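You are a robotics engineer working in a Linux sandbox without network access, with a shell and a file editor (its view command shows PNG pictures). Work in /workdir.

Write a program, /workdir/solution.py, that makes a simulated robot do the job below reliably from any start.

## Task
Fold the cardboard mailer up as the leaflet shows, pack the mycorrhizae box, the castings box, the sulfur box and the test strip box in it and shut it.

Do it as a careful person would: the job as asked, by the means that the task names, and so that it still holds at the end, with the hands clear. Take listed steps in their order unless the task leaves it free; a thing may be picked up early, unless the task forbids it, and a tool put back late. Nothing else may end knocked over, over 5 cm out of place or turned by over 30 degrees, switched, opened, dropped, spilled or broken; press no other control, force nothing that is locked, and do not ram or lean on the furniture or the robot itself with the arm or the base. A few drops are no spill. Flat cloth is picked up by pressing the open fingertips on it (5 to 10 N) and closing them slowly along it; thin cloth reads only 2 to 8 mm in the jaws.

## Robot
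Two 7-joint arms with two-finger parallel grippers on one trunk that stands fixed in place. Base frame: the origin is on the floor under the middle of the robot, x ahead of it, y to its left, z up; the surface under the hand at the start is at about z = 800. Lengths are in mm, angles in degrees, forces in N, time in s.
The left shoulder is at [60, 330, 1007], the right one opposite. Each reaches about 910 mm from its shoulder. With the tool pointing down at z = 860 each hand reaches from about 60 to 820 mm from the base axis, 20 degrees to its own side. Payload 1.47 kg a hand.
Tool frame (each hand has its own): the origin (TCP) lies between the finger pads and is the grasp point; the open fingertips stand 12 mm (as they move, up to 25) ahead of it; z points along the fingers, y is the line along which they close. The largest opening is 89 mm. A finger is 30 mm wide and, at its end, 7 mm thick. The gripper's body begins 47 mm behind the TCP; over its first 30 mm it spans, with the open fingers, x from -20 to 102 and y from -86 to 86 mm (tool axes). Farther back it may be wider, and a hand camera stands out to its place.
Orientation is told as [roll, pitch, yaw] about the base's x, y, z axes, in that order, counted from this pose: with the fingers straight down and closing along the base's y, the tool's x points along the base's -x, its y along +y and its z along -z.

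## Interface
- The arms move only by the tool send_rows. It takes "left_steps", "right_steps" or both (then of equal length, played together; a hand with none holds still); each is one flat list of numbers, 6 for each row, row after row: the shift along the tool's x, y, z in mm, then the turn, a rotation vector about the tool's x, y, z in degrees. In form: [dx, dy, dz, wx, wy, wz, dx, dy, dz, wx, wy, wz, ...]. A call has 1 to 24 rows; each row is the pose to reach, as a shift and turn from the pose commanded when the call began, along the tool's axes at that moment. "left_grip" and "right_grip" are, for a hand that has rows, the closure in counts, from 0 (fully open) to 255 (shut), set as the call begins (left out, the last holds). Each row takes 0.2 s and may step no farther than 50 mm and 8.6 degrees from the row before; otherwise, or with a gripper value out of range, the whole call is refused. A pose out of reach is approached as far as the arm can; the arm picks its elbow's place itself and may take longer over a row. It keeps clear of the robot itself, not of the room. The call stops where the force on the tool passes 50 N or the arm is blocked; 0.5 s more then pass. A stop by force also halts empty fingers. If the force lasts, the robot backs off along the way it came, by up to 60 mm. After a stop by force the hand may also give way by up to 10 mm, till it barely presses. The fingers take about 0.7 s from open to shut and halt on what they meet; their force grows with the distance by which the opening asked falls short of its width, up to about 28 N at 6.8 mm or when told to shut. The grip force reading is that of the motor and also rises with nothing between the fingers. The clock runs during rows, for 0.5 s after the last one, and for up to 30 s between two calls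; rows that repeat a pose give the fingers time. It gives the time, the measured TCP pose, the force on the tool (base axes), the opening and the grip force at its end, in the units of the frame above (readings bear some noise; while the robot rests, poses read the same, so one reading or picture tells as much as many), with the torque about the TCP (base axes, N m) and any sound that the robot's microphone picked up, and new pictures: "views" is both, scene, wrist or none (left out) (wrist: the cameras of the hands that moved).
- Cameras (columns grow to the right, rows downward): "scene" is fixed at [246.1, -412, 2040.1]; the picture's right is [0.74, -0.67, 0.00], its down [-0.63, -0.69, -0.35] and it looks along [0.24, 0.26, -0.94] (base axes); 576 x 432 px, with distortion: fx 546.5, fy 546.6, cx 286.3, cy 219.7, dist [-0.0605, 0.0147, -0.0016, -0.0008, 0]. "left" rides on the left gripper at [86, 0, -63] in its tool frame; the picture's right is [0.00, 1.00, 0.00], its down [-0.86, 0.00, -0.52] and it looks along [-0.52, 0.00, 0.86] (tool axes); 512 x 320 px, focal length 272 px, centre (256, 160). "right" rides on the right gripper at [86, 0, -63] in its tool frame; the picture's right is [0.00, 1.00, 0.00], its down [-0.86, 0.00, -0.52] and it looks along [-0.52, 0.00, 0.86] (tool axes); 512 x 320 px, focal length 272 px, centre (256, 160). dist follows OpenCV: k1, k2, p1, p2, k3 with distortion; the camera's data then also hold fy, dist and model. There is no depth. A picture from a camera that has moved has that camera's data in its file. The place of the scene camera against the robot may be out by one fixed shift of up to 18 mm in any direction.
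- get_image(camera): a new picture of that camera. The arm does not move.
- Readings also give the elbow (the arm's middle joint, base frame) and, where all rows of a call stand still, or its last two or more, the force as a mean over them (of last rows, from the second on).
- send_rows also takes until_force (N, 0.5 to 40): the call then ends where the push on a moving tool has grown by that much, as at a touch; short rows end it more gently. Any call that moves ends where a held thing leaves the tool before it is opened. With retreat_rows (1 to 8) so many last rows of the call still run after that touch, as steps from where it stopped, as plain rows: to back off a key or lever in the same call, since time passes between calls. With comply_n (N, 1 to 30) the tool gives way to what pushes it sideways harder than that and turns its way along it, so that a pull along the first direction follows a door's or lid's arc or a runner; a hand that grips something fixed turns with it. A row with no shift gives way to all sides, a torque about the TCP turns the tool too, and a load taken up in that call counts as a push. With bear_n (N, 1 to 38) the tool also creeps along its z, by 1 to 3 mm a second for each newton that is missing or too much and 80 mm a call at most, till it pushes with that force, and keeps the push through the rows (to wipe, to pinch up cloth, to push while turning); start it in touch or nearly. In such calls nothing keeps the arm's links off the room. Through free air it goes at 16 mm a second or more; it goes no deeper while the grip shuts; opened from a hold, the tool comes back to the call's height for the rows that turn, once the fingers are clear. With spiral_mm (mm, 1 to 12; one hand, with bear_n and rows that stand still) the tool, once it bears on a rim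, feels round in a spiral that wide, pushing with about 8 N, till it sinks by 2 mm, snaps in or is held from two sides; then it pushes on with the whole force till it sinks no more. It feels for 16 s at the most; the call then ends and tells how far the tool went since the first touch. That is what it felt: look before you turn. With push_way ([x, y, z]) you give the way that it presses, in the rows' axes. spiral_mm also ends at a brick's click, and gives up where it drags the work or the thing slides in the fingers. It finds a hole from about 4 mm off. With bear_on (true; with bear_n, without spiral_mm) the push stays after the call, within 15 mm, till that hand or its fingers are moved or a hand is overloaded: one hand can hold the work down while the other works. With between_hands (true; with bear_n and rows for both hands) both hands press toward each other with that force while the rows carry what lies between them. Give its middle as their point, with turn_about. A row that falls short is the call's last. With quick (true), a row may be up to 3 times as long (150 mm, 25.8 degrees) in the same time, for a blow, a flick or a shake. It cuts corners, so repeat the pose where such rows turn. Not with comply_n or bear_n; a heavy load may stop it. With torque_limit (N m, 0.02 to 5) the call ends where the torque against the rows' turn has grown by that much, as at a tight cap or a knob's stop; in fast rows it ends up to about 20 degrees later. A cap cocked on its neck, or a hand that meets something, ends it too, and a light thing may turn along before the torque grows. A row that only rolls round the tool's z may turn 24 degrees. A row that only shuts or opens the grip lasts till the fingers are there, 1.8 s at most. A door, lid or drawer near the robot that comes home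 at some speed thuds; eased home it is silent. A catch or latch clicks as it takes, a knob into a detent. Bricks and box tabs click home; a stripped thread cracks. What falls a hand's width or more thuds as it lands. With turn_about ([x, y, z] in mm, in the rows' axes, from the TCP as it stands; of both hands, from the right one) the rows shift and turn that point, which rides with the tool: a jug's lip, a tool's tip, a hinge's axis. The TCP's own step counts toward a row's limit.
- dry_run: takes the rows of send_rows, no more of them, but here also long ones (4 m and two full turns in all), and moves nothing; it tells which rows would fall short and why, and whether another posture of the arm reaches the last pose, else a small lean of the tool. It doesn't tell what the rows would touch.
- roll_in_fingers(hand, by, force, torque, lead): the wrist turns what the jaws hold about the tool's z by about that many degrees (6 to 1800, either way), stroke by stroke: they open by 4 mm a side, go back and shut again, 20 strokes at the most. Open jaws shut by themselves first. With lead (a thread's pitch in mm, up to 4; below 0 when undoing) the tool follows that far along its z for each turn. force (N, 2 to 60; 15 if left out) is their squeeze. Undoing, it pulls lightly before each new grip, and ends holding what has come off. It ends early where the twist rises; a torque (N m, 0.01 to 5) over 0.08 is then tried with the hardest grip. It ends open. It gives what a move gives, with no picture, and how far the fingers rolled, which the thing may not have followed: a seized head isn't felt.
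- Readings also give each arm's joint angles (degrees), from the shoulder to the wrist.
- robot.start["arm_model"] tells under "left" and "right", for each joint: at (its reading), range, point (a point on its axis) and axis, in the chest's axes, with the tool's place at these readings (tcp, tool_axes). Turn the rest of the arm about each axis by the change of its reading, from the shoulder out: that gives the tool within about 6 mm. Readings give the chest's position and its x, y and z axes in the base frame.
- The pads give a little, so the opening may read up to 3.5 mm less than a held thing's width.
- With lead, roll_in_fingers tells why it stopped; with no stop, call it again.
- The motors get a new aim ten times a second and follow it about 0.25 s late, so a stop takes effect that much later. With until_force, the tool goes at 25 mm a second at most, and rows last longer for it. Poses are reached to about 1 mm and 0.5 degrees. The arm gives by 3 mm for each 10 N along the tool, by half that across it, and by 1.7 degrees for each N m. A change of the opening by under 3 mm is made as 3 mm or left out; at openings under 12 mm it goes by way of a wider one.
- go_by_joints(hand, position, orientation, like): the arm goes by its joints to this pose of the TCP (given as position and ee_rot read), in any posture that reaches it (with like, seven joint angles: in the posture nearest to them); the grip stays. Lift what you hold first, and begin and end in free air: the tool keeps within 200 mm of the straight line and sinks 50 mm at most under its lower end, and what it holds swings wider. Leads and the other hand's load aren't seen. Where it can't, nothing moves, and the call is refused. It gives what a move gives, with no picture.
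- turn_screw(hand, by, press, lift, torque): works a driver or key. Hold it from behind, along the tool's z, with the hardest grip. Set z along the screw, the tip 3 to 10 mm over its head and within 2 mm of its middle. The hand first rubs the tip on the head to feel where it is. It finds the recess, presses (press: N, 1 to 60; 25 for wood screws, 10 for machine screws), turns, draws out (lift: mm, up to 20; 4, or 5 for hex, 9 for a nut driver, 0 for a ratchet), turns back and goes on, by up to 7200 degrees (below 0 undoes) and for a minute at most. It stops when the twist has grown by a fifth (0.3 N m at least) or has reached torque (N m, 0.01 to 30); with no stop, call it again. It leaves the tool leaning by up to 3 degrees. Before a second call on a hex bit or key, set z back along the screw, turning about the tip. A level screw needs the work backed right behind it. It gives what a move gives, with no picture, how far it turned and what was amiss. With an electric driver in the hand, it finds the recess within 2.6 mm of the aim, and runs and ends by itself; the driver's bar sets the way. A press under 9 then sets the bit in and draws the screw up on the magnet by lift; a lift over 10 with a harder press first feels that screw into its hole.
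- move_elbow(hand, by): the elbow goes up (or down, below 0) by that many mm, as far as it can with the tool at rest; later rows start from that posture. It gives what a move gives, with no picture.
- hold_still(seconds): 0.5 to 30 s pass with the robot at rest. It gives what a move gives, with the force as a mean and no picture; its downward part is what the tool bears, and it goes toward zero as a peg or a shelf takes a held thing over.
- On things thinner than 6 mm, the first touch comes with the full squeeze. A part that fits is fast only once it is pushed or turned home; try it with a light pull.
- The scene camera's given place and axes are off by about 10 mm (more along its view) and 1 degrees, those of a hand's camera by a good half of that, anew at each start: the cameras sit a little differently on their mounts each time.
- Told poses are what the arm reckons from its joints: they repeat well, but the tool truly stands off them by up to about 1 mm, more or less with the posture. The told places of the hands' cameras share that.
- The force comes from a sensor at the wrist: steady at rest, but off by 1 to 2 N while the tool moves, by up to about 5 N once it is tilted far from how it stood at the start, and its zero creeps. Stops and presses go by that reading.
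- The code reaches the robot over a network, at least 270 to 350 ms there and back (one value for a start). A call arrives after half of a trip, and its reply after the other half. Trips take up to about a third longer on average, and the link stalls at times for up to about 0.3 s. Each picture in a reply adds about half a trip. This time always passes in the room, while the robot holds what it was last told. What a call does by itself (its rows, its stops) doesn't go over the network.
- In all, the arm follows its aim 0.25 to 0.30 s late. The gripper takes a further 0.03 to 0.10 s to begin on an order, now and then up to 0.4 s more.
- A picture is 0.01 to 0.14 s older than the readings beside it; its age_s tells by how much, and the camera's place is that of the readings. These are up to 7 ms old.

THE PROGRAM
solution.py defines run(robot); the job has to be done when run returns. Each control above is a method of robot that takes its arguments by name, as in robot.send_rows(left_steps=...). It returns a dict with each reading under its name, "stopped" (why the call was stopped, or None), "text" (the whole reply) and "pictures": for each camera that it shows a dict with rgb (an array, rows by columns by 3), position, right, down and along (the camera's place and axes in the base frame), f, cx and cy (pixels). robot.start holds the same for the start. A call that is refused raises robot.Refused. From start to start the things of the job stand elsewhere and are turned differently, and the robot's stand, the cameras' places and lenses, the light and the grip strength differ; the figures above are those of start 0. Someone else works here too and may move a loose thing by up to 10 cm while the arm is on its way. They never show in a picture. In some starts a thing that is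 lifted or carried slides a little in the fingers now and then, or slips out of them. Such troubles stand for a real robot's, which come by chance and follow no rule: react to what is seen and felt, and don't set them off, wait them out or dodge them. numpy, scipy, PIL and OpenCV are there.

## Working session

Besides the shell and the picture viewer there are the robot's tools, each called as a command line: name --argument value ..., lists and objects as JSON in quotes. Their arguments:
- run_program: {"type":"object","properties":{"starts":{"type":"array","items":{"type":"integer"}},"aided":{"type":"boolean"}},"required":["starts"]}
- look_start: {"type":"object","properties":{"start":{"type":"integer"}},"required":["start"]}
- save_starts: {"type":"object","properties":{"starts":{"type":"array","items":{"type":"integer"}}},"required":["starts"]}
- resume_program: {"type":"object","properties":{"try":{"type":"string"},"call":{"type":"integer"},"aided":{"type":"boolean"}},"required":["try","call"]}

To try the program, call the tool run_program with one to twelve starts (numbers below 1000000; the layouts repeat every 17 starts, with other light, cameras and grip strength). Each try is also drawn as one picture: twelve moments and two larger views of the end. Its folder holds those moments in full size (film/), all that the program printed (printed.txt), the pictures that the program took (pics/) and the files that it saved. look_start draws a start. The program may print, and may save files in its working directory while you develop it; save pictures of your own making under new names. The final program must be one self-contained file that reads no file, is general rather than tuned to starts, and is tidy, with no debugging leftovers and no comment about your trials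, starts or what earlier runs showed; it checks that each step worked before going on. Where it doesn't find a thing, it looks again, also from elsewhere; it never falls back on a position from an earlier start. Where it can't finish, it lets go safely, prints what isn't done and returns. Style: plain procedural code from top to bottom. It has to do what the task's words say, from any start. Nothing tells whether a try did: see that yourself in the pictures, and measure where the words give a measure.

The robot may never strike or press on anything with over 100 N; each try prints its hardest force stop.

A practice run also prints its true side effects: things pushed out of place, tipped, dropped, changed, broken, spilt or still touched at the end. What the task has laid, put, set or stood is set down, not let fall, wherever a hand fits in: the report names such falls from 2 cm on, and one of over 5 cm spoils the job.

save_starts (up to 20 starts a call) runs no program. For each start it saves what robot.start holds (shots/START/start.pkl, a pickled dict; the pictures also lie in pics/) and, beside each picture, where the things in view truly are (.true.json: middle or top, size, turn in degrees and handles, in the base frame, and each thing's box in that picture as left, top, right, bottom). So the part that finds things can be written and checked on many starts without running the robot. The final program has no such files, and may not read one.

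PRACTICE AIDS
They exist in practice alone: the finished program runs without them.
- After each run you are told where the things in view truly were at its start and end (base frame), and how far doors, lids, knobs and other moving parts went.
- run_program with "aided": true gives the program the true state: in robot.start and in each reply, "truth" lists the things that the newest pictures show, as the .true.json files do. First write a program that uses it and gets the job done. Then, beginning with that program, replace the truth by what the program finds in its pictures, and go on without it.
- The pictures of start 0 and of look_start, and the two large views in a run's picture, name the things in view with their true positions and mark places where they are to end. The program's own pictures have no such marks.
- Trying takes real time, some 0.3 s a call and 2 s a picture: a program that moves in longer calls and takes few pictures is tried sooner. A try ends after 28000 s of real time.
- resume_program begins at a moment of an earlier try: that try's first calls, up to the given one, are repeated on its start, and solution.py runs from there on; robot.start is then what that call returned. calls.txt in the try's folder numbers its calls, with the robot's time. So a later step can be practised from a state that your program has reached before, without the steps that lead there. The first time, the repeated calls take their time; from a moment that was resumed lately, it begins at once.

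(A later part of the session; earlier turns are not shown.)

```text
start 310: the program ran to its end; ended at 963 s after 395 calls; force stops 0; side effects: none; picture: runs/086_start310/film.png
truly, at the start (base frame, mm): cardboard mailer middle [573.0, 0.0, 801.0], turned -86.0 degrees; mycorrhizae box middle [504.0, 249.0, 810.0], turned 30.0 degrees; cardboard mailer inside top [577.0, 1.0, 803.0], turned -86.0 degrees; castings box middle [620.0, 269.0, 810.0], turned 15.0 degrees; sulfur box middle [505.0, -300.0, 810.0], turned -5.0 degrees; test strip box middle [611.0, -307.0, 810.0], turned 2.0 degrees; cardboard mailer left front ear middle [489.0, 102.0, 801.0], turned to -0.0 degrees (shut 90.0, open 0.0); cardboard mailer right front ear middle [504.0, -112.0, 801.0], turned to -0.0 degrees (shut 90.0, open 0.0); cardboard mailer left inner wall middle [560.0, 174.0, 801.0], turned to -0.0 degrees (shut 90.0, open 0.0); cardboard mailer left wall top middle [562.0, 145.0, 801.0], turned to -0.0 degrees (shut 90.0, open 0.0); cardboard mailer front wall middle [495.0, -5.0, 801.0], turned to 0.0 degrees (shut 90.0, open 0.0); cardboard mailer left outer wall middle [565.0, 115.0, 801.0], turned to -0.0 degrees (shut 90.0, open 0.0); cardboard mailer right wall top middle [583.0, -144.0, 801.0], turned to -0.0 degrees (shut 90.0, open 0.0); cardboard mailer right inner wall middle [585.0, -173.0, 801.0], turned to -0.0 degrees (shut 90.0, open 0.0); cardboard mailer right outer wall middle [581.0, -114.0, 801.0], turned to -0.0 degrees (shut 90.0, open 0.0); cardboard mailer left back ear middle [642.0, 113.0, 801.0], turned to 0.0 degrees (shut 90.0, open 0.0)
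truly, at the end (base frame, mm): cardboard mailer left wall top middle [515.0, 69.0, 854.0], turned to 93.9 degrees (shut 90.0, open 0.0); cardboard mailer right wall top middle [525.0, -101.0, 854.0], turned to 93.5 degrees (shut 90.0, open 0.0); cardboard mailer left outer wall middle [514.0, 72.0, 828.0], turned to 89.5 degrees (shut 90.0, open 0.0); cardboard mailer right outer wall middle [525.0, -105.0, 828.0], turned to 89.5 degrees (shut 90.0, open 0.0); cardboard mailer left lid wing middle [516.0, 61.0, 833.0], turned to 88.8 degrees (shut 90.0, open 0.0); cardboard mailer left inner wall middle [515.0, 65.0, 828.0], turned to 85.3 degrees (shut 90.0, open 0.0); cardboard mailer right lid wing middle [525.0, -94.0, 833.0], turned to 88.8 degrees (shut 90.0, open 0.0); cardboard mailer right inner wall middle [524.0, -98.0, 828.0], turned to 85.7 degrees (shut 90.0, open 0.0); cardboard mailer lid middle [520.0, -16.0, 852.0], turned to 91.4 degrees (shut 90.0, open 0.0); cardboard mailer front wall middle [468.0, -19.0, 828.0], turned to 89.2 degrees (shut 90.0, open 0.0); cardboard mailer tuck flap middle [471.0, -19.0, 827.0], turned to 88.1 degrees (shut 90.0, open 0.0); cardboard mailer back wall middle [570.0, -13.0, 828.0], turned to 91.3 degrees (shut 90.0, open 0.0); small spray bottle middle [720.0, -485.0, 912.0], turned 110.0 degrees; small spray bottle trigger middle [730.0, -514.0, 980.0], turned to -0.0 degrees (shut 0.0, open 20.0)
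truly, parts that move: cardboard mailer left front ear turns from 90 (shut) to 0 (open) degrees: -0 at the start, -6.9 to 147.4 on the way, 89.4 at the end; cardboard mailer right front ear turns from 90 (shut) to 0 (open) degrees: -0 at the start, -6.9 to 149.1 on the way, 89.4 at the end; cardboard mailer left inner wall turns from 90 (shut) to 0 (open) degrees: -0 at the start, -0 to 105.3 on the way, 85.3 at the end; cardboard mailer left wall top turns from 90 (shut) to 0 (open) degrees: -0 at the start, -0 to 98.1 on the way, 93.9 at the end; cardboard mailer front wall turns from 90 (shut) to 0 (open) degrees: 0 at the start, 0 to 138 on the way, 89.2 at the end; cardboard mailer left outer wall turns from 90 (shut) to 0 (open) degrees: -0 at the start, -0 to 90.5 on the way, 89.5 at the end; cardboard mailer right wall top turns from 90 (shut) to 0 (open) degrees: -0 at the start, -0.2 to 98.2 on the way, 93.5 at the end; cardboard mailer right inner wall turns from 90 (shut) to 0 (open) degrees: -0 at the start, -0 to 99.1 on the way, 85.7 at the end
The mailer is folded, packed and shut.

start 313: the program ran to its end; ended at 946 s after 399 calls; force stops 0; side effects: none; picture: runs/086_start313/film.png
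truly, at the start (base frame, mm): cardboard mailer middle [553.0, -55.0, 801.0], turned -68.0 degrees; mycorrhizae box middle [443.0, 189.0, 810.0], turned 3.0 degrees; cardboard mailer inside top [557.0, -54.0, 803.0], turned -68.0 degrees; castings box middle [597.0, 222.0, 810.0], turned -16.0 degrees; sulfur box middle [443.0, -320.0, 810.0], turned -12.0 degrees; test strip box middle [586.0, -352.0, 810.0], turned 20.0 degrees; cardboard mailer left inner wall middle [488.0, 106.0, 801.0], turned to -0.0 degrees (shut 90.0, open 0.0); cardboard mailer left wall top middle [499.0, 79.0, 801.0], turned to -0.0 degrees (shut 90.0, open 0.0); cardboard mailer left front ear middle [442.0, 15.0, 801.0], turned to -0.0 degrees (shut 90.0, open 0.0); cardboard mailer left outer wall middle [510.0, 51.0, 801.0], turned to -0.0 degrees (shut 90.0, open 0.0); cardboard mailer front wall middle [481.0, -84.0, 801.0], turned to 0.0 degrees (shut 90.0, open 0.0); cardboard mailer right front ear middle [522.0, -183.0, 801.0], turned to -0.0 degrees (shut 90.0, open 0.0); cardboard mailer left back ear middle [584.0, 73.0, 801.0], turned to 0.0 degrees (shut 90.0, open 0.0); cardboard mailer right outer wall middle [596.0, -162.0, 801.0], turned to -0.0 degrees (shut 90.0, open 0.0); cardboard mailer right wall top middle [607.0, -190.0, 801.0], turned to -0.0 degrees (shut 90.0, open 0.0); cardboard mailer right inner wall middle [618.0, -217.0, 801.0], turned to -0.0 degrees (shut 90.0, open 0.0)
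truly, at the end (base frame, mm): cardboard mailer inside top [515.0, -61.0, 803.0], turned -86.0 degrees; cardboard mailer left wall top middle [505.0, 23.0, 854.0], turned to 93.6 degrees (shut 90.0, open 0.0); cardboard mailer right wall top middle [517.0, -147.0, 854.0], turned to 93.5 degrees (shut 90.0, open 0.0); cardboard mailer left outer wall middle [505.0, 27.0, 828.0], turned to 89.5 degrees (shut 90.0, open 0.0); cardboard mailer right outer wall middle [517.0, -150.0, 828.0], turned to 89.5 degrees (shut 90.0, open 0.0); cardboard mailer left lid wing middle [506.0, 16.0, 833.0], turned to 88.8 degrees (shut 90.0, open 0.0); cardboard mailer left inner wall middle [505.0, 19.0, 828.0], turned to 85.6 degrees (shut 90.0, open 0.0); cardboard mailer right lid wing middle [517.0, -139.0, 833.0], turned to 88.8 degrees (shut 90.0, open 0.0); cardboard mailer right inner wall middle [516.0, -143.0, 828.0], turned to 85.8 degrees (shut 90.0, open 0.0); cardboard mailer lid middle [511.0, -62.0, 852.0], turned to 91.4 degrees (shut 90.0, open 0.0); cardboard mailer front wall middle [459.0, -65.0, 828.0], turned to 89.2 degrees (shut 90.0, open 0.0); cardboard mailer tuck flap middle [462.0, -65.0, 827.0], turned to 88.1 degrees (shut 90.0, open 0.0); cardboard mailer back wall middle [561.0, -58.0, 828.0], turned to 91.3 degrees (shut 90.0, open 0.0); small spray bottle middle [670.0, -535.0, 912.0], turned 110.0 degrees
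truly, parts that move: cardboard mailer left inner wall turns from 90 (shut) to 0 (open) degrees: -0 at the start, -0 to 107.9 on the way, 85.6 at the end; cardboard mailer left wall top turns from 90 (shut) to 0 (open) degrees: -0 at the start, -0 to 97.7 on the way, 93.6 at the end; cardboard mailer left front ear turns from 90 (shut) to 0 (open) degrees: -0 at the start, -5.7 to 149.9 on the way, 89.4 at the end; cardboard mailer left outer wall turns from 90 (shut) to 0 (open) degrees: -0 at the start, -0.1 to 90.5 on the way, 89.5 at the end; cardboard mailer front wall turns from 90 (shut) to 0 (open) degrees: 0 at the start, 0 to 137.4 on the way, 89.2 at the end; cardboard mailer right front ear turns from 90 (shut) to 0 (open) degrees: -0 at the start, -5.7 to 148.5 on the way, 89.4 at the end; cardboard mailer left back ear turns from 90 (shut) to 0 (open) degrees: 0 at the start, -9.3 to 140.5 on the way, 89.4 at the end; cardboard mailer right outer wall turns from 90 (shut) to 0 (open) degrees: -0 at the start, -0.1 to 90.6 on the way, 89.5 at the end
The mailer is folded, packed and shut.

start 315: the program ran to its end; ended at 1132 s after 443 calls; force stops 0; side effects: none; picture: runs/086_start315/film.png
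truly, at the start (base frame, mm): cardboard mailer middle [599.0, 66.0, 801.0], turned -100.0 degrees; mycorrhizae box middle [522.0, 305.0, 810.0], turned -31.0 degrees; cardboard mailer inside top [603.0, 66.0, 803.0], turned -100.0 degrees; castings box middle [617.0, 309.0, 810.0], turned -9.0 degrees; sulfur box middle [499.0, -262.0, 810.0], turned 16.0 degrees; test strip box middle [615.0, -255.0, 810.0], turned 11.0 degrees; cardboard mailer left front ear middle [542.0, 185.0, 801.0], turned to -0.0 degrees (shut 90.0, open 0.0); cardboard mailer right inner wall middle [569.0, -105.0, 801.0], turned to -0.0 degrees (shut 90.0, open 0.0); cardboard mailer right front ear middle [505.0, -26.0, 801.0], turned to -0.0 degrees (shut 90.0, open 0.0); cardboard mailer right wall top middle [574.0, -76.0, 801.0], turned to -0.0 degrees (shut 90.0, open 0.0); cardboard mailer front wall middle [522.0, 80.0, 801.0], turned to 0.0 degrees (shut 90.0, open 0.0); cardboard mailer right outer wall middle [579.0, -47.0, 801.0], turned to -0.0 degrees (shut 90.0, open 0.0); cardboard mailer left outer wall middle [618.0, 180.0, 801.0], turned to -0.0 degrees (shut 90.0, open 0.0); cardboard mailer left wall top middle [624.0, 209.0, 801.0], turned to -0.0 degrees (shut 90.0, open 0.0); cardboard mailer left inner wall middle [628.0, 238.0, 801.0], turned to -0.0 degrees (shut 90.0, open 0.0); cardboard mailer right back ear middle [656.0, -52.0, 801.0], turned to 0.0 degrees (shut 90.0, open 0.0)
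truly, at the end (base frame, mm): mycorrhizae box middle [523.0, 63.0, 813.0], turned -82.0 degrees; cardboard mailer inside top [502.0, 28.0, 803.0], turned -82.0 degrees; castings box middle [477.0, 60.0, 813.0], turned -83.0 degrees; sulfur box middle [531.0, -2.0, 813.0], turned 100.0 degrees; test strip box middle [487.0, -9.0, 813.0], turned 98.0 degrees; cardboard mailer left wall top middle [487.0, 112.0, 854.0], turned to 93.5 degrees (shut 90.0, open 0.0); cardboard mailer right wall top middle [510.0, -57.0, 854.0], turned to 93.1 degrees (shut 90.0, open 0.0); cardboard mailer left outer wall middle [486.0, 116.0, 828.0], turned to 89.5 degrees (shut 90.0, open 0.0); cardboard mailer right outer wall middle [510.0, -60.0, 828.0], turned to 89.5 degrees (shut 90.0, open 0.0); cardboard mailer left lid wing middle [489.0, 105.0, 833.0], turned to 88.8 degrees (shut 90.0, open 0.0); cardboard mailer left inner wall middle [487.0, 109.0, 828.0], turned to 85.7 degrees (shut 90.0, open 0.0); cardboard mailer right lid wing middle [509.0, -49.0, 833.0], turned to 88.8 degrees (shut 90.0, open 0.0); cardboard mailer right inner wall middle [509.0, -53.0, 828.0], turned to 86.1 degrees (shut 90.0, open 0.0); cardboard mailer lid middle [499.0, 28.0, 852.0], turned to 91.5 degrees (shut 90.0, open 0.0); cardboard mailer front wall middle [447.0, 21.0, 828.0], turned to 89.5 degrees (shut 90.0, open 0.0); cardboard mailer tuck flap middle [450.0, 21.0, 827.0], turned to 88.0 degrees (shut 90.0, open 0.0)
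truly, parts that move: cardboard mailer left front ear turns from 90 (shut) to 0 (open) degrees: -0 at the start, -5.9 to 148.4 on the way, 89.4 at the end; cardboard mailer right inner wall turns from 90 (shut) to 0 (open) degrees: -0 at the start, -0 to 109.2 on the way, 86.1 at the end; cardboard mailer right front ear turns from 90 (shut) to 0 (open) degrees: -0 at the start, -5.9 to 151.1 on the way, 89.4 at the end; cardboard mailer right wall top turns from 90 (shut) to 0 (open) degrees: -0 at the start, -0.2 to 98.1 on the way, 93.1 at the end; cardboard mailer front wall turns from 90 (shut) to 0 (open) degrees: 0 at the start, 0 to 137.5 on the way, 89.5 at the end; cardboard mailer right outer wall turns from 90 (shut) to 0 (open) degrees: -0 at the start, -0.1 to 91 on the way, 89.5 at the end; cardboard mailer left outer wall turns from 90 (shut) to 0 (open) degrees: -0 at the start, -0.1 to 90.5 on the way, 89.5 at the end; cardboard mailer left wall top turns from 90 (shut) to 0 (open) degrees: -0 at the start, -0 to 97.9 on the way, 93.5 at the end
Could not shut the lid: the lid catches on something
Could not shut the lid: the lid catches on something
The mailer is folded, packed and shut.

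start 316: the program ran to its end; ended at 1003 s after 414 calls; force stops 0; side effects: none; picture: runs/086_start316/film.png
truly, at the start (base frame, mm): cardboard mailer middle [566.0, 12.0, 801.0], turned -85.0 degrees; mycorrhizae box middle [512.0, 250.0, 810.0], turned 1.0 degrees; cardboard mailer inside top [570.0, 12.0, 803.0], turned -85.0 degrees; castings box middle [606.0, 257.0, 810.0], turned 2.0 degrees; sulfur box middle [499.0, -272.0, 810.0], turned -24.0 degrees; test strip box middle [628.0, -279.0, 810.0], turned -14.0 degrees; cardboard mailer left front ear middle [481.0, 112.0, 801.0], turned to -0.0 degrees (shut 90.0, open 0.0); cardboard mailer left inner wall middle [552.0, 185.0, 801.0], turned to -0.0 degrees (shut 90.0, open 0.0); cardboard mailer left wall top middle [554.0, 156.0, 801.0], turned to -0.0 degrees (shut 90.0, open 0.0); cardboard mailer left outer wall middle [557.0, 126.0, 801.0], turned to -0.0 degrees (shut 90.0, open 0.0); cardboard mailer front wall middle [489.0, 5.0, 801.0], turned to 0.0 degrees (shut 90.0, open 0.0); cardboard mailer left back ear middle [634.0, 125.0, 801.0], turned to 0.0 degrees (shut 90.0, open 0.0); cardboard mailer back wall middle [644.0, 18.0, 801.0], turned to -0.0 degrees (shut 90.0, open 0.0); cardboard mailer right front ear middle [499.0, -102.0, 801.0], turned to -0.0 degrees (shut 90.0, open 0.0); cardboard mailer left lid wing middle [713.0, 120.0, 801.0], turned to 0.0 degrees (shut 90.0, open 0.0); cardboard mailer right inner wall middle [581.0, -162.0, 801.0], turned to -0.0 degrees (shut 90.0, open 0.0)
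truly, at the end (base frame, mm): cardboard mailer inside top [520.0, -7.0, 803.0], turned -84.0 degrees; cardboard mailer left wall top middle [507.0, 77.0, 854.0], turned to 91.4 degrees (shut 90.0, open 0.0); cardboard mailer right wall top middle [524.0, -92.0, 854.0], turned to 93.6 degrees (shut 90.0, open 0.0); cardboard mailer right outer wall middle [525.0, -96.0, 828.0], turned to 89.5 degrees (shut 90.0, open 0.0); cardboard mailer left outer wall middle [507.0, 81.0, 828.0], turned to 89.5 degrees (shut 90.0, open 0.0); cardboard mailer left lid wing middle [508.0, 70.0, 833.0], turned to 88.8 degrees (shut 90.0, open 0.0); cardboard mailer right lid wing middle [524.0, -84.0, 833.0], turned to 88.8 degrees (shut 90.0, open 0.0); cardboard mailer left inner wall middle [508.0, 74.0, 829.0], turned to 87.8 degrees (shut 90.0, open 0.0); cardboard mailer right inner wall middle [524.0, -88.0, 828.0], turned to 85.7 degrees (shut 90.0, open 0.0); cardboard mailer lid middle [516.0, -7.0, 852.0], turned to 90.9 degrees (shut 90.0, open 0.0); cardboard mailer front wall middle [464.0, -13.0, 828.0], turned to 89.1 degrees (shut 90.0, open 0.0); cardboard mailer tuck flap middle [467.0, -12.0, 827.0], turned to 88.6 degrees (shut 90.0, open 0.0); cardboard mailer back wall middle [566.0, -2.0, 828.0], turned to 91.3 degrees (shut 90.0, open 0.0); small spray bottle middle [720.0, -485.0, 912.0], turned 110.0 degrees; small spray bottle trigger middle [730.0, -514.0, 980.0], turned to -0.0 degrees (shut 0.0, open 20.0); potting scoop middle [663.0, 532.0, 821.0], turned -83.0 degrees
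truly, parts that move: cardboard mailer left front ear turns from 90 (shut) to 0 (open) degrees: -0 at the start, -3.8 to 148.5 on the way, 89.4 at the end; cardboard mailer left inner wall turns from 90 (shut) to 0 (open) degrees: -0 at the start, -0 to 108.6 on the way, 87.8 at the end; cardboard mailer left wall top turns from 90 (shut) to 0 (open) degrees: -0 at the start, -0 to 98 on the way, 91.4 at the end; cardboard mailer left outer wall turns from 90 (shut) to 0 (open) degrees: -0 at the start, -0.1 to 90.5 on the way, 89.5 at the end; cardboard mailer front wall turns from 90 (shut) to 0 (open) degrees: 0 at the start, 0 to 136.4 on the way, 89.1 at the end; cardboard mailer left back ear turns from 90 (shut) to 0 (open) degrees: 0 at the start, -9.4 to 143.3 on the way, 89.4 at the end; cardboard mailer back wall turns from 90 (shut) to 0 (open) degrees: -0 at the start, -0 to 99.2 on the way, 91.3 at the end; cardboard mailer right front ear turns from 90 (shut) to 0 (open) degrees: -0 at the start, -3.8 to 151.1 on the way, 89.4 at the end
Could not pack the castings box: it has been moved
The mailer is folded, packed and shut.

start 318: the program ran to its end; ended at 997 s after 418 calls; force stops 0; side effects: none; picture: runs/086_start318/film.png
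truly, at the start (base frame, mm): cardboard mailer middle [499.0, 39.0, 801.0], turned -78.0 degrees; mycorrhizae box middle [406.0, 310.0, 810.0], turned 11.0 degrees; cardboard mailer inside top [503.0, 39.0, 803.0], turned -78.0 degrees; castings box middle [521.0, 305.0, 810.0], turned -31.0 degrees; sulfur box middle [433.0, -244.0, 810.0], turned -3.0 degrees; test strip box middle [544.0, -259.0, 810.0], turned 0.0 degrees; cardboard mailer right front ear middle [446.0, -82.0, 801.0], turned to -0.0 degrees (shut 90.0, open 0.0); cardboard mailer left front ear middle [403.0, 128.0, 801.0], turned to -0.0 degrees (shut 90.0, open 0.0); cardboard mailer left outer wall middle [476.0, 151.0, 801.0], turned to -0.0 degrees (shut 90.0, open 0.0); cardboard mailer left wall top middle [470.0, 181.0, 801.0], turned to -0.0 degrees (shut 90.0, open 0.0); cardboard mailer left inner wall middle [464.0, 209.0, 801.0], turned to -0.0 degrees (shut 90.0, open 0.0); cardboard mailer front wall middle [423.0, 23.0, 801.0], turned to 0.0 degrees (shut 90.0, open 0.0); cardboard mailer right inner wall middle [534.0, -132.0, 801.0], turned to -0.0 degrees (shut 90.0, open 0.0); cardboard mailer right wall top middle [528.0, -103.0, 801.0], turned to -0.0 degrees (shut 90.0, open 0.0); cardboard mailer right outer wall middle [522.0, -74.0, 801.0], turned to -0.0 degrees (shut 90.0, open 0.0); cardboard mailer left back ear middle [553.0, 159.0, 801.0], turned to 0.0 degrees (shut 90.0, open 0.0)
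truly, at the end (base frame, mm): mycorrhizae box middle [509.0, 71.0, 813.0], turned -86.0 degrees; cardboard mailer inside top [489.0, 36.0, 803.0], turned -83.0 degrees; castings box middle [464.0, 67.0, 813.0], turned 98.0 degrees; sulfur box middle [516.0, 6.0, 813.0], turned 97.0 degrees; test strip box middle [471.0, 1.0, 813.0], turned 97.0 degrees; cardboard mailer right wall top middle [495.0, -49.0, 854.0], turned to 92.9 degrees (shut 90.0, open 0.0); cardboard mailer left wall top middle [474.0, 120.0, 854.0], turned to 93.6 degrees (shut 90.0, open 0.0); cardboard mailer right outer wall middle [496.0, -52.0, 828.0], turned to 89.5 degrees (shut 90.0, open 0.0); cardboard mailer left outer wall middle [473.0, 124.0, 828.0], turned to 89.5 degrees (shut 90.0, open 0.0); cardboard mailer right lid wing middle [495.0, -41.0, 833.0], turned to 88.8 degrees (shut 90.0, open 0.0); cardboard mailer left lid wing middle [475.0, 113.0, 833.0], turned to 88.8 degrees (shut 90.0, open 0.0); cardboard mailer right inner wall middle [495.0, -45.0, 828.0], turned to 86.3 degrees (shut 90.0, open 0.0); cardboard mailer left inner wall middle [474.0, 117.0, 828.0], turned to 85.6 degrees (shut 90.0, open 0.0); cardboard mailer lid middle [485.0, 36.0, 852.0], turned to 91.2 degrees (shut 90.0, open 0.0); cardboard mailer front wall middle [433.0, 29.0, 828.0], turned to 89.1 degrees (shut 90.0, open 0.0); cardboard mailer tuck flap middle [436.0, 30.0, 827.0], turned to 88.3 degrees (shut 90.0, open 0.0)
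truly, parts that move: cardboard mailer right front ear turns from 90 (shut) to 0 (open) degrees: -0 at the start, -4.7 to 147.7 on the way, 89.4 at the end; cardboard mailer left front ear turns from 90 (shut) to 0 (open) degrees: -0 at the start, -4.7 to 151.3 on the way, 89.4 at the end; cardboard mailer left outer wall turns from 90 (shut) to 0 (open) degrees: -0 at the start, -0 to 90.5 on the way, 89.5 at the end; cardboard mailer left wall top turns from 90 (shut) to 0 (open) degrees: -0 at the start, -0 to 97.6 on the way, 93.6 at the end; cardboard mailer left inner wall turns from 90 (shut) to 0 (open) degrees: -0 at the start, -0 to 98.5 on the way, 85.6 at the end; cardboard mailer front wall turns from 90 (shut) to 0 (open) degrees: 0 at the start, 0 to 136.8 on the way, 89.1 at the end; cardboard mailer right inner wall turns from 90 (shut) to 0 (open) degrees: -0 at the start, -0 to 99.4 on the way, 86.3 at the end; cardboard mailer right wall top turns from 90 (shut) to 0 (open) degrees: -0 at the start, -0.2 to 98.2 on the way, 92.9 at the end
Could not pack the castings box: it has slipped out of the jaws
The mailer is folded, packed and shut.

start 319: the program ran to its end; ended at 978 s after 396 calls; force stops 0; side effects: none; picture: runs/086_start319/film.png
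truly, at the start (base frame, mm): cardboard mailer middle [532.0, -6.0, 801.0], turned -90.0 degrees; mycorrhizae box middle [448.0, 248.0, 810.0], turned -4.0 degrees; cardboard mailer inside top [536.0, -6.0, 803.0], turned -90.0 degrees; castings box middle [564.0, 258.0, 810.0], turned -18.0 degrees; sulfur box middle [454.0, -289.0, 810.0], turned -6.0 degrees; test strip box middle [548.0, -291.0, 810.0], turned 0.0 degrees; cardboard mailer right front ear middle [454.0, -112.0, 801.0], turned to -0.0 degrees (shut 90.0, open 0.0); cardboard mailer right inner wall middle [530.0, -180.0, 801.0], turned to -0.0 degrees (shut 90.0, open 0.0); cardboard mailer right wall top middle [531.0, -151.0, 801.0], turned to -0.0 degrees (shut 90.0, open 0.0); cardboard mailer right outer wall middle [531.0, -121.0, 801.0], turned to -0.0 degrees (shut 90.0, open 0.0); cardboard mailer front wall middle [454.0, -5.0, 801.0], turned to 0.0 degrees (shut 90.0, open 0.0); cardboard mailer right back ear middle [607.0, -114.0, 801.0], turned to 0.0 degrees (shut 90.0, open 0.0); cardboard mailer left front ear middle [456.0, 102.0, 801.0], turned to -0.0 degrees (shut 90.0, open 0.0); cardboard mailer left wall top middle [533.0, 139.0, 801.0], turned to -0.0 degrees (shut 90.0, open 0.0); cardboard mailer left inner wall middle [533.0, 168.0, 801.0], turned to -0.0 degrees (shut 90.0, open 0.0); cardboard mailer left outer wall middle [533.0, 109.0, 801.0], turned to -0.0 degrees (shut 90.0, open 0.0)
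truly, at the end (base frame, mm): cardboard mailer inside top [517.0, -14.0, 803.0], turned -86.0 degrees; cardboard mailer left wall top middle [507.0, 71.0, 854.0], turned to 92.7 degrees (shut 90.0, open 0.0); cardboard mailer right wall top middle [518.0, -99.0, 854.0], turned to 93.5 degrees (shut 90.0, open 0.0); cardboard mailer left outer wall middle [507.0, 74.0, 828.0], turned to 89.5 degrees (shut 90.0, open 0.0); cardboard mailer right outer wall middle [519.0, -102.0, 828.0], turned to 89.5 degrees (shut 90.0, open 0.0); cardboard mailer left lid wing middle [508.0, 63.0, 833.0], turned to 88.8 degrees (shut 90.0, open 0.0); cardboard mailer right lid wing middle [518.0, -91.0, 833.0], turned to 88.8 degrees (shut 90.0, open 0.0); cardboard mailer left inner wall middle [507.0, 67.0, 828.0], turned to 86.5 degrees (shut 90.0, open 0.0); cardboard mailer right inner wall middle [518.0, -95.0, 828.0], turned to 85.7 degrees (shut 90.0, open 0.0); cardboard mailer lid middle [513.0, -14.0, 852.0], turned to 91.3 degrees (shut 90.0, open 0.0); cardboard mailer front wall middle [461.0, -17.0, 828.0], turned to 89.1 degrees (shut 90.0, open 0.0); cardboard mailer tuck flap middle [464.0, -17.0, 827.0], turned to 88.2 degrees (shut 90.0, open 0.0); cardboard mailer back wall middle [563.0, -10.0, 828.0], turned to 91.3 degrees (shut 90.0, open 0.0); small spray bottle middle [670.0, -485.0, 912.0], turned 110.0 degrees; potting scoop middle [606.0, 529.0, 821.0], turned -102.0 degrees
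truly, parts that move: cardboard mailer right front ear turns from 90 (shut) to 0 (open) degrees: -0 at the start, -3.3 to 151.3 on the way, 89.4 at the end; cardboard mailer right inner wall turns from 90 (shut) to 0 (open) degrees: -0 at the start, -0 to 109 on the way, 85.7 at the end; cardboard mailer right wall top turns from 90 (shut) to 0 (open) degrees: -0 at the start, -0.3 to 98.2 on the way, 93.5 at the end; cardboard mailer right outer wall turns from 90 (shut) to 0 (open) degrees: -0 at the start, -0.1 to 91.7 on the way, 89.5 at the end; cardboard mailer front wall turns from 90 (shut) to 0 (open) degrees: 0 at the start, 0 to 136.1 on the way, 89.1 at the end; cardboard mailer right back ear turns from 90 (shut) to 0 (open) degrees: 0 at the start, -9.4 to 143.3 on the way, 89.4 at the end; cardboard mailer left front ear turns from 90 (shut) to 0 (open) degrees: -0 at the start, -3.3 to 148.4 on the way, 89.4 at the end; cardboard mailer left wall top turns from 90 (shut) to 0 (open) degrees: -0 at the start, -0 to 98 on the way, 92.7 at the end
The mailer is folded, packed and shut.

start 321: the program ran to its end; ended at 988 s after 417 calls; force stops 0; side effects: none; picture: runs/086_start321/film.png
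truly, at the start (base frame, mm): cardboard mailer middle [561.0, 49.0, 801.0], turned -91.0 degrees; mycorrhizae box middle [441.0, 304.0, 810.0], turned -21.0 degrees; cardboard mailer inside top [565.0, 49.0, 803.0], turned -91.0 degrees; castings box middle [570.0, 320.0, 810.0], turned 19.0 degrees; sulfur box middle [450.0, -217.0, 810.0], turned 7.0 degrees; test strip box middle [567.0, -246.0, 810.0], turned 9.0 degrees; cardboard mailer left front ear middle [485.0, 157.0, 801.0], turned to -0.0 degrees (shut 90.0, open 0.0); cardboard mailer right front ear middle [483.0, -58.0, 801.0], turned to -0.0 degrees (shut 90.0, open 0.0); cardboard mailer left wall top middle [562.0, 194.0, 801.0], turned to -0.0 degrees (shut 90.0, open 0.0); cardboard mailer left inner wall middle [563.0, 223.0, 801.0], turned to -0.0 degrees (shut 90.0, open 0.0); cardboard mailer left outer wall middle [562.0, 164.0, 801.0], turned to -0.0 degrees (shut 90.0, open 0.0); cardboard mailer front wall middle [483.0, 50.0, 801.0], turned to 0.0 degrees (shut 90.0, open 0.0); cardboard mailer right inner wall middle [559.0, -125.0, 801.0], turned to -0.0 degrees (shut 90.0, open 0.0); cardboard mailer right wall top middle [559.0, -96.0, 801.0], turned to -0.0 degrees (shut 90.0, open 0.0); cardboard mailer right outer wall middle [559.0, -66.0, 801.0], turned to -0.0 degrees (shut 90.0, open 0.0); cardboard mailer left back ear middle [639.0, 155.0, 801.0], turned to 0.0 degrees (shut 90.0, open 0.0)
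truly, at the end (base frame, mm): mycorrhizae box middle [537.0, 80.0, 813.0], turned -89.0 degrees; cardboard mailer inside top [515.0, 46.0, 803.0], turned -86.0 degrees; castings box middle [492.0, 78.0, 813.0], turned 93.0 degrees; sulfur box middle [539.0, 13.0, 813.0], turned 94.0 degrees; test strip box middle [494.0, 11.0, 813.0], turned 92.0 degrees; cardboard mailer right wall top middle [516.0, -39.0, 854.0], turned to 93.0 degrees (shut 90.0, open 0.0); cardboard mailer left wall top middle [505.0, 131.0, 854.0], turned to 93.6 degrees (shut 90.0, open 0.0); cardboard mailer right outer wall middle [517.0, -42.0, 828.0], turned to 89.5 degrees (shut 90.0, open 0.0); cardboard mailer left outer wall middle [505.0, 134.0, 828.0], turned to 89.5 degrees (shut 90.0, open 0.0); cardboard mailer right lid wing middle [516.0, -31.0, 833.0], turned to 88.8 degrees (shut 90.0, open 0.0); cardboard mailer right inner wall middle [516.0, -35.0, 828.0], turned to 86.2 degrees (shut 90.0, open 0.0); cardboard mailer left lid wing middle [506.0, 123.0, 833.0], turned to 88.8 degrees (shut 90.0, open 0.0); cardboard mailer left inner wall middle [506.0, 127.0, 828.0], turned to 85.6 degrees (shut 90.0, open 0.0); cardboard mailer lid middle [511.0, 46.0, 852.0], turned to 91.3 degrees (shut 90.0, open 0.0); cardboard mailer front wall middle [459.0, 43.0, 828.0], turned to 89.1 degrees (shut 90.0, open 0.0); cardboard mailer tuck flap middle [462.0, 43.0, 827.0], turned to 88.2 degrees (shut 90.0, open 0.0)
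truly, parts that move: cardboard mailer left front ear turns from 90 (shut) to 0 (open) degrees: -0 at the start, -5.6 to 149.8 on the way, 89.4 at the end; cardboard mailer right front ear turns from 90 (shut) to 0 (open) degrees: -0 at the start, -5.6 to 150.2 on the way, 89.4 at the end; cardboard mailer left wall top turns from 90 (shut) to 0 (open) degrees: -0 at the start, -0 to 98 on the way, 93.6 at the end; cardboard mailer left inner wall turns from 90 (shut) to 0 (open) degrees: -0 at the start, -0 to 107.7 on the way, 85.6 at the end; cardboard mailer left outer wall turns from 90 (shut) to 0 (open) degrees: -0 at the start, -0.1 to 90.5 on the way, 89.5 at the end; cardboard mailer front wall turns from 90 (shut) to 0 (open) degrees: 0 at the start, 0 to 137.4 on the way, 89.1 at the end; cardboard mailer right inner wall turns from 90 (shut) to 0 (open) degrees: -0 at the start, -0 to 100.3 on the way, 86.2 at the end; cardboard mailer right wall top turns from 90 (shut) to 0 (open) degrees: -0 at the start, -0.2 to 98.1 on the way, 93 at the end
Could not pack the castings box: it has slipped out of the jaws
The mailer is folded, packed and shut.
```

```bash
cd /workdir && cmp solution.py dev/final_v4.py && cmp solution.py runs/086_start321/solution.py && echo "solution.py is the version that ran" && grep -nE "open\(|pickle|truth|_HELP|_log" solution.py; wc -l solution.py; python3 - <<'EOF'
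import glob, os
from PIL import Image, ImageDraw
runs = sorted(glob.glob('runs/086_start*'))
for tag in ('packed', 'shut'):
    sheet = Image.new('RGB', (4 * 384, 3 * 240))
    for k, r in enumerate(runs):
        pics = sorted(glob.glob(r + '/pics/*.png'), key=lambda p: int(os.path.basename(p).split('_')[0]))
        b = 1 if tag == 'shut' else 5 + open(r + '/printed.txt').read().count('shut the lid')
        im = Image.open(pics[-b]).convert('RGB').resize((384, 240))
        ImageDraw.Draw(im).text((4, 4), r[-3:] + ' ' + os.path.basename(pics[-b]), fill=(255, 0, 0))
        sheet.paste(im, (k % 4 * 384, k // 4 * 240))
    sheet.save(f'v/086_{tag}.png')
EOF
grep -c "Could not" runs/086_start*/printed.txt
```

```text
solution.py is the version that ran
1124 solution.py
runs/086_start219/printed.txt:1
runs/086_start306/printed.txt:1
runs/086_start307/printed.txt:4
runs/086_start309/printed.txt:1
runs/086_start310/printed.txt:0
runs/086_start313/printed.txt:0
runs/086_start314/printed.txt:0
runs/086_start315/printed.txt:2
runs/086_start316/printed.txt:1
runs/086_start318/printed.txt:1
runs/086_start319/printed.txt:0
runs/086_start321/printed.txt:1
```

View /workdir/v/086_packed.png

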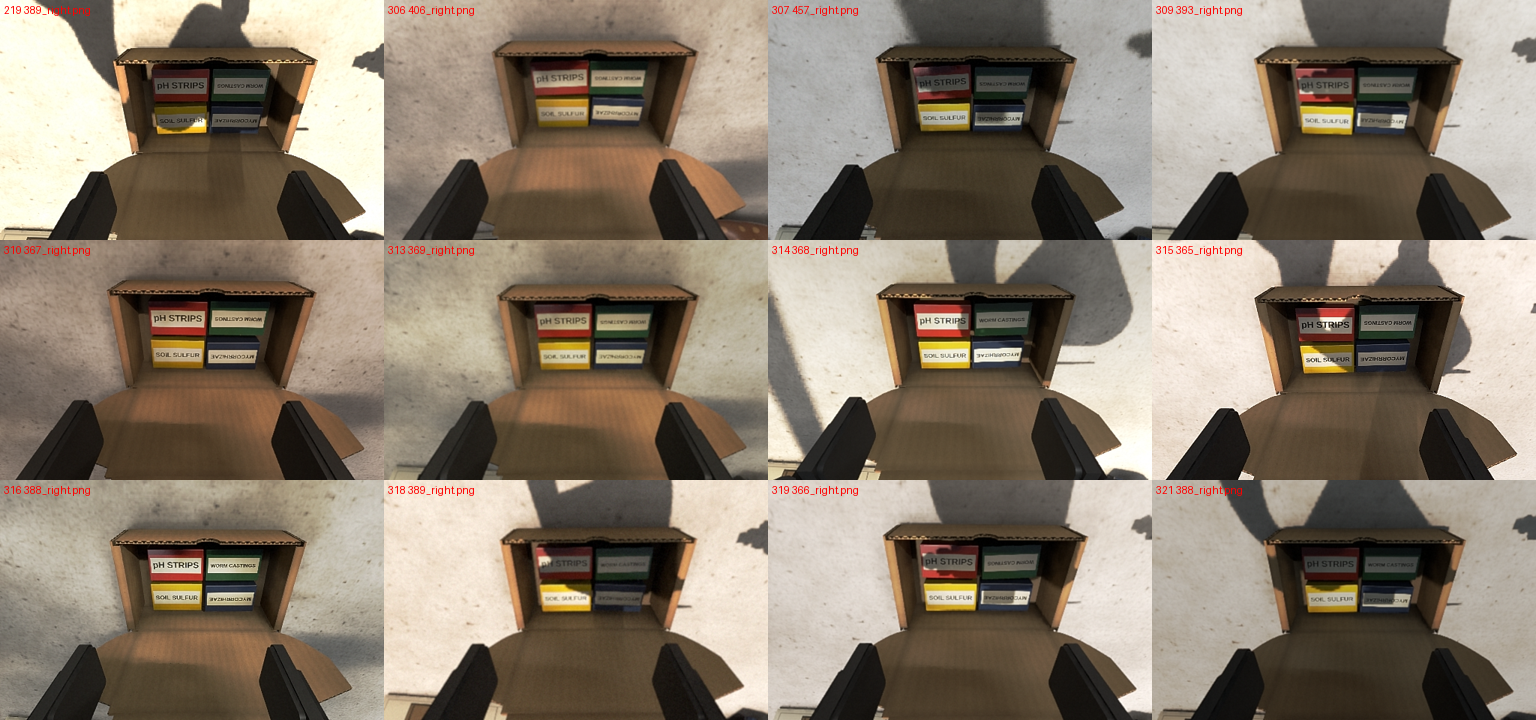

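View /workdir/v/086_shut.png

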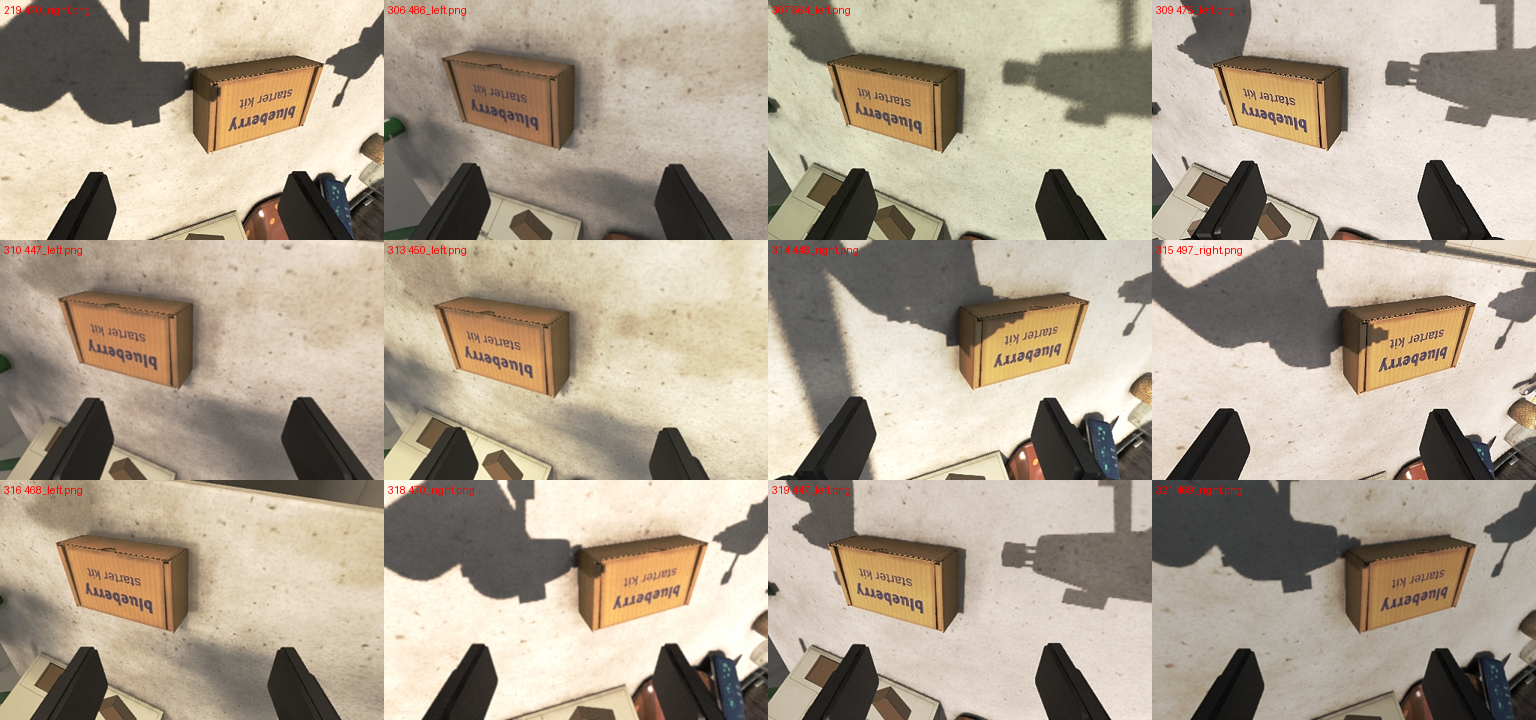

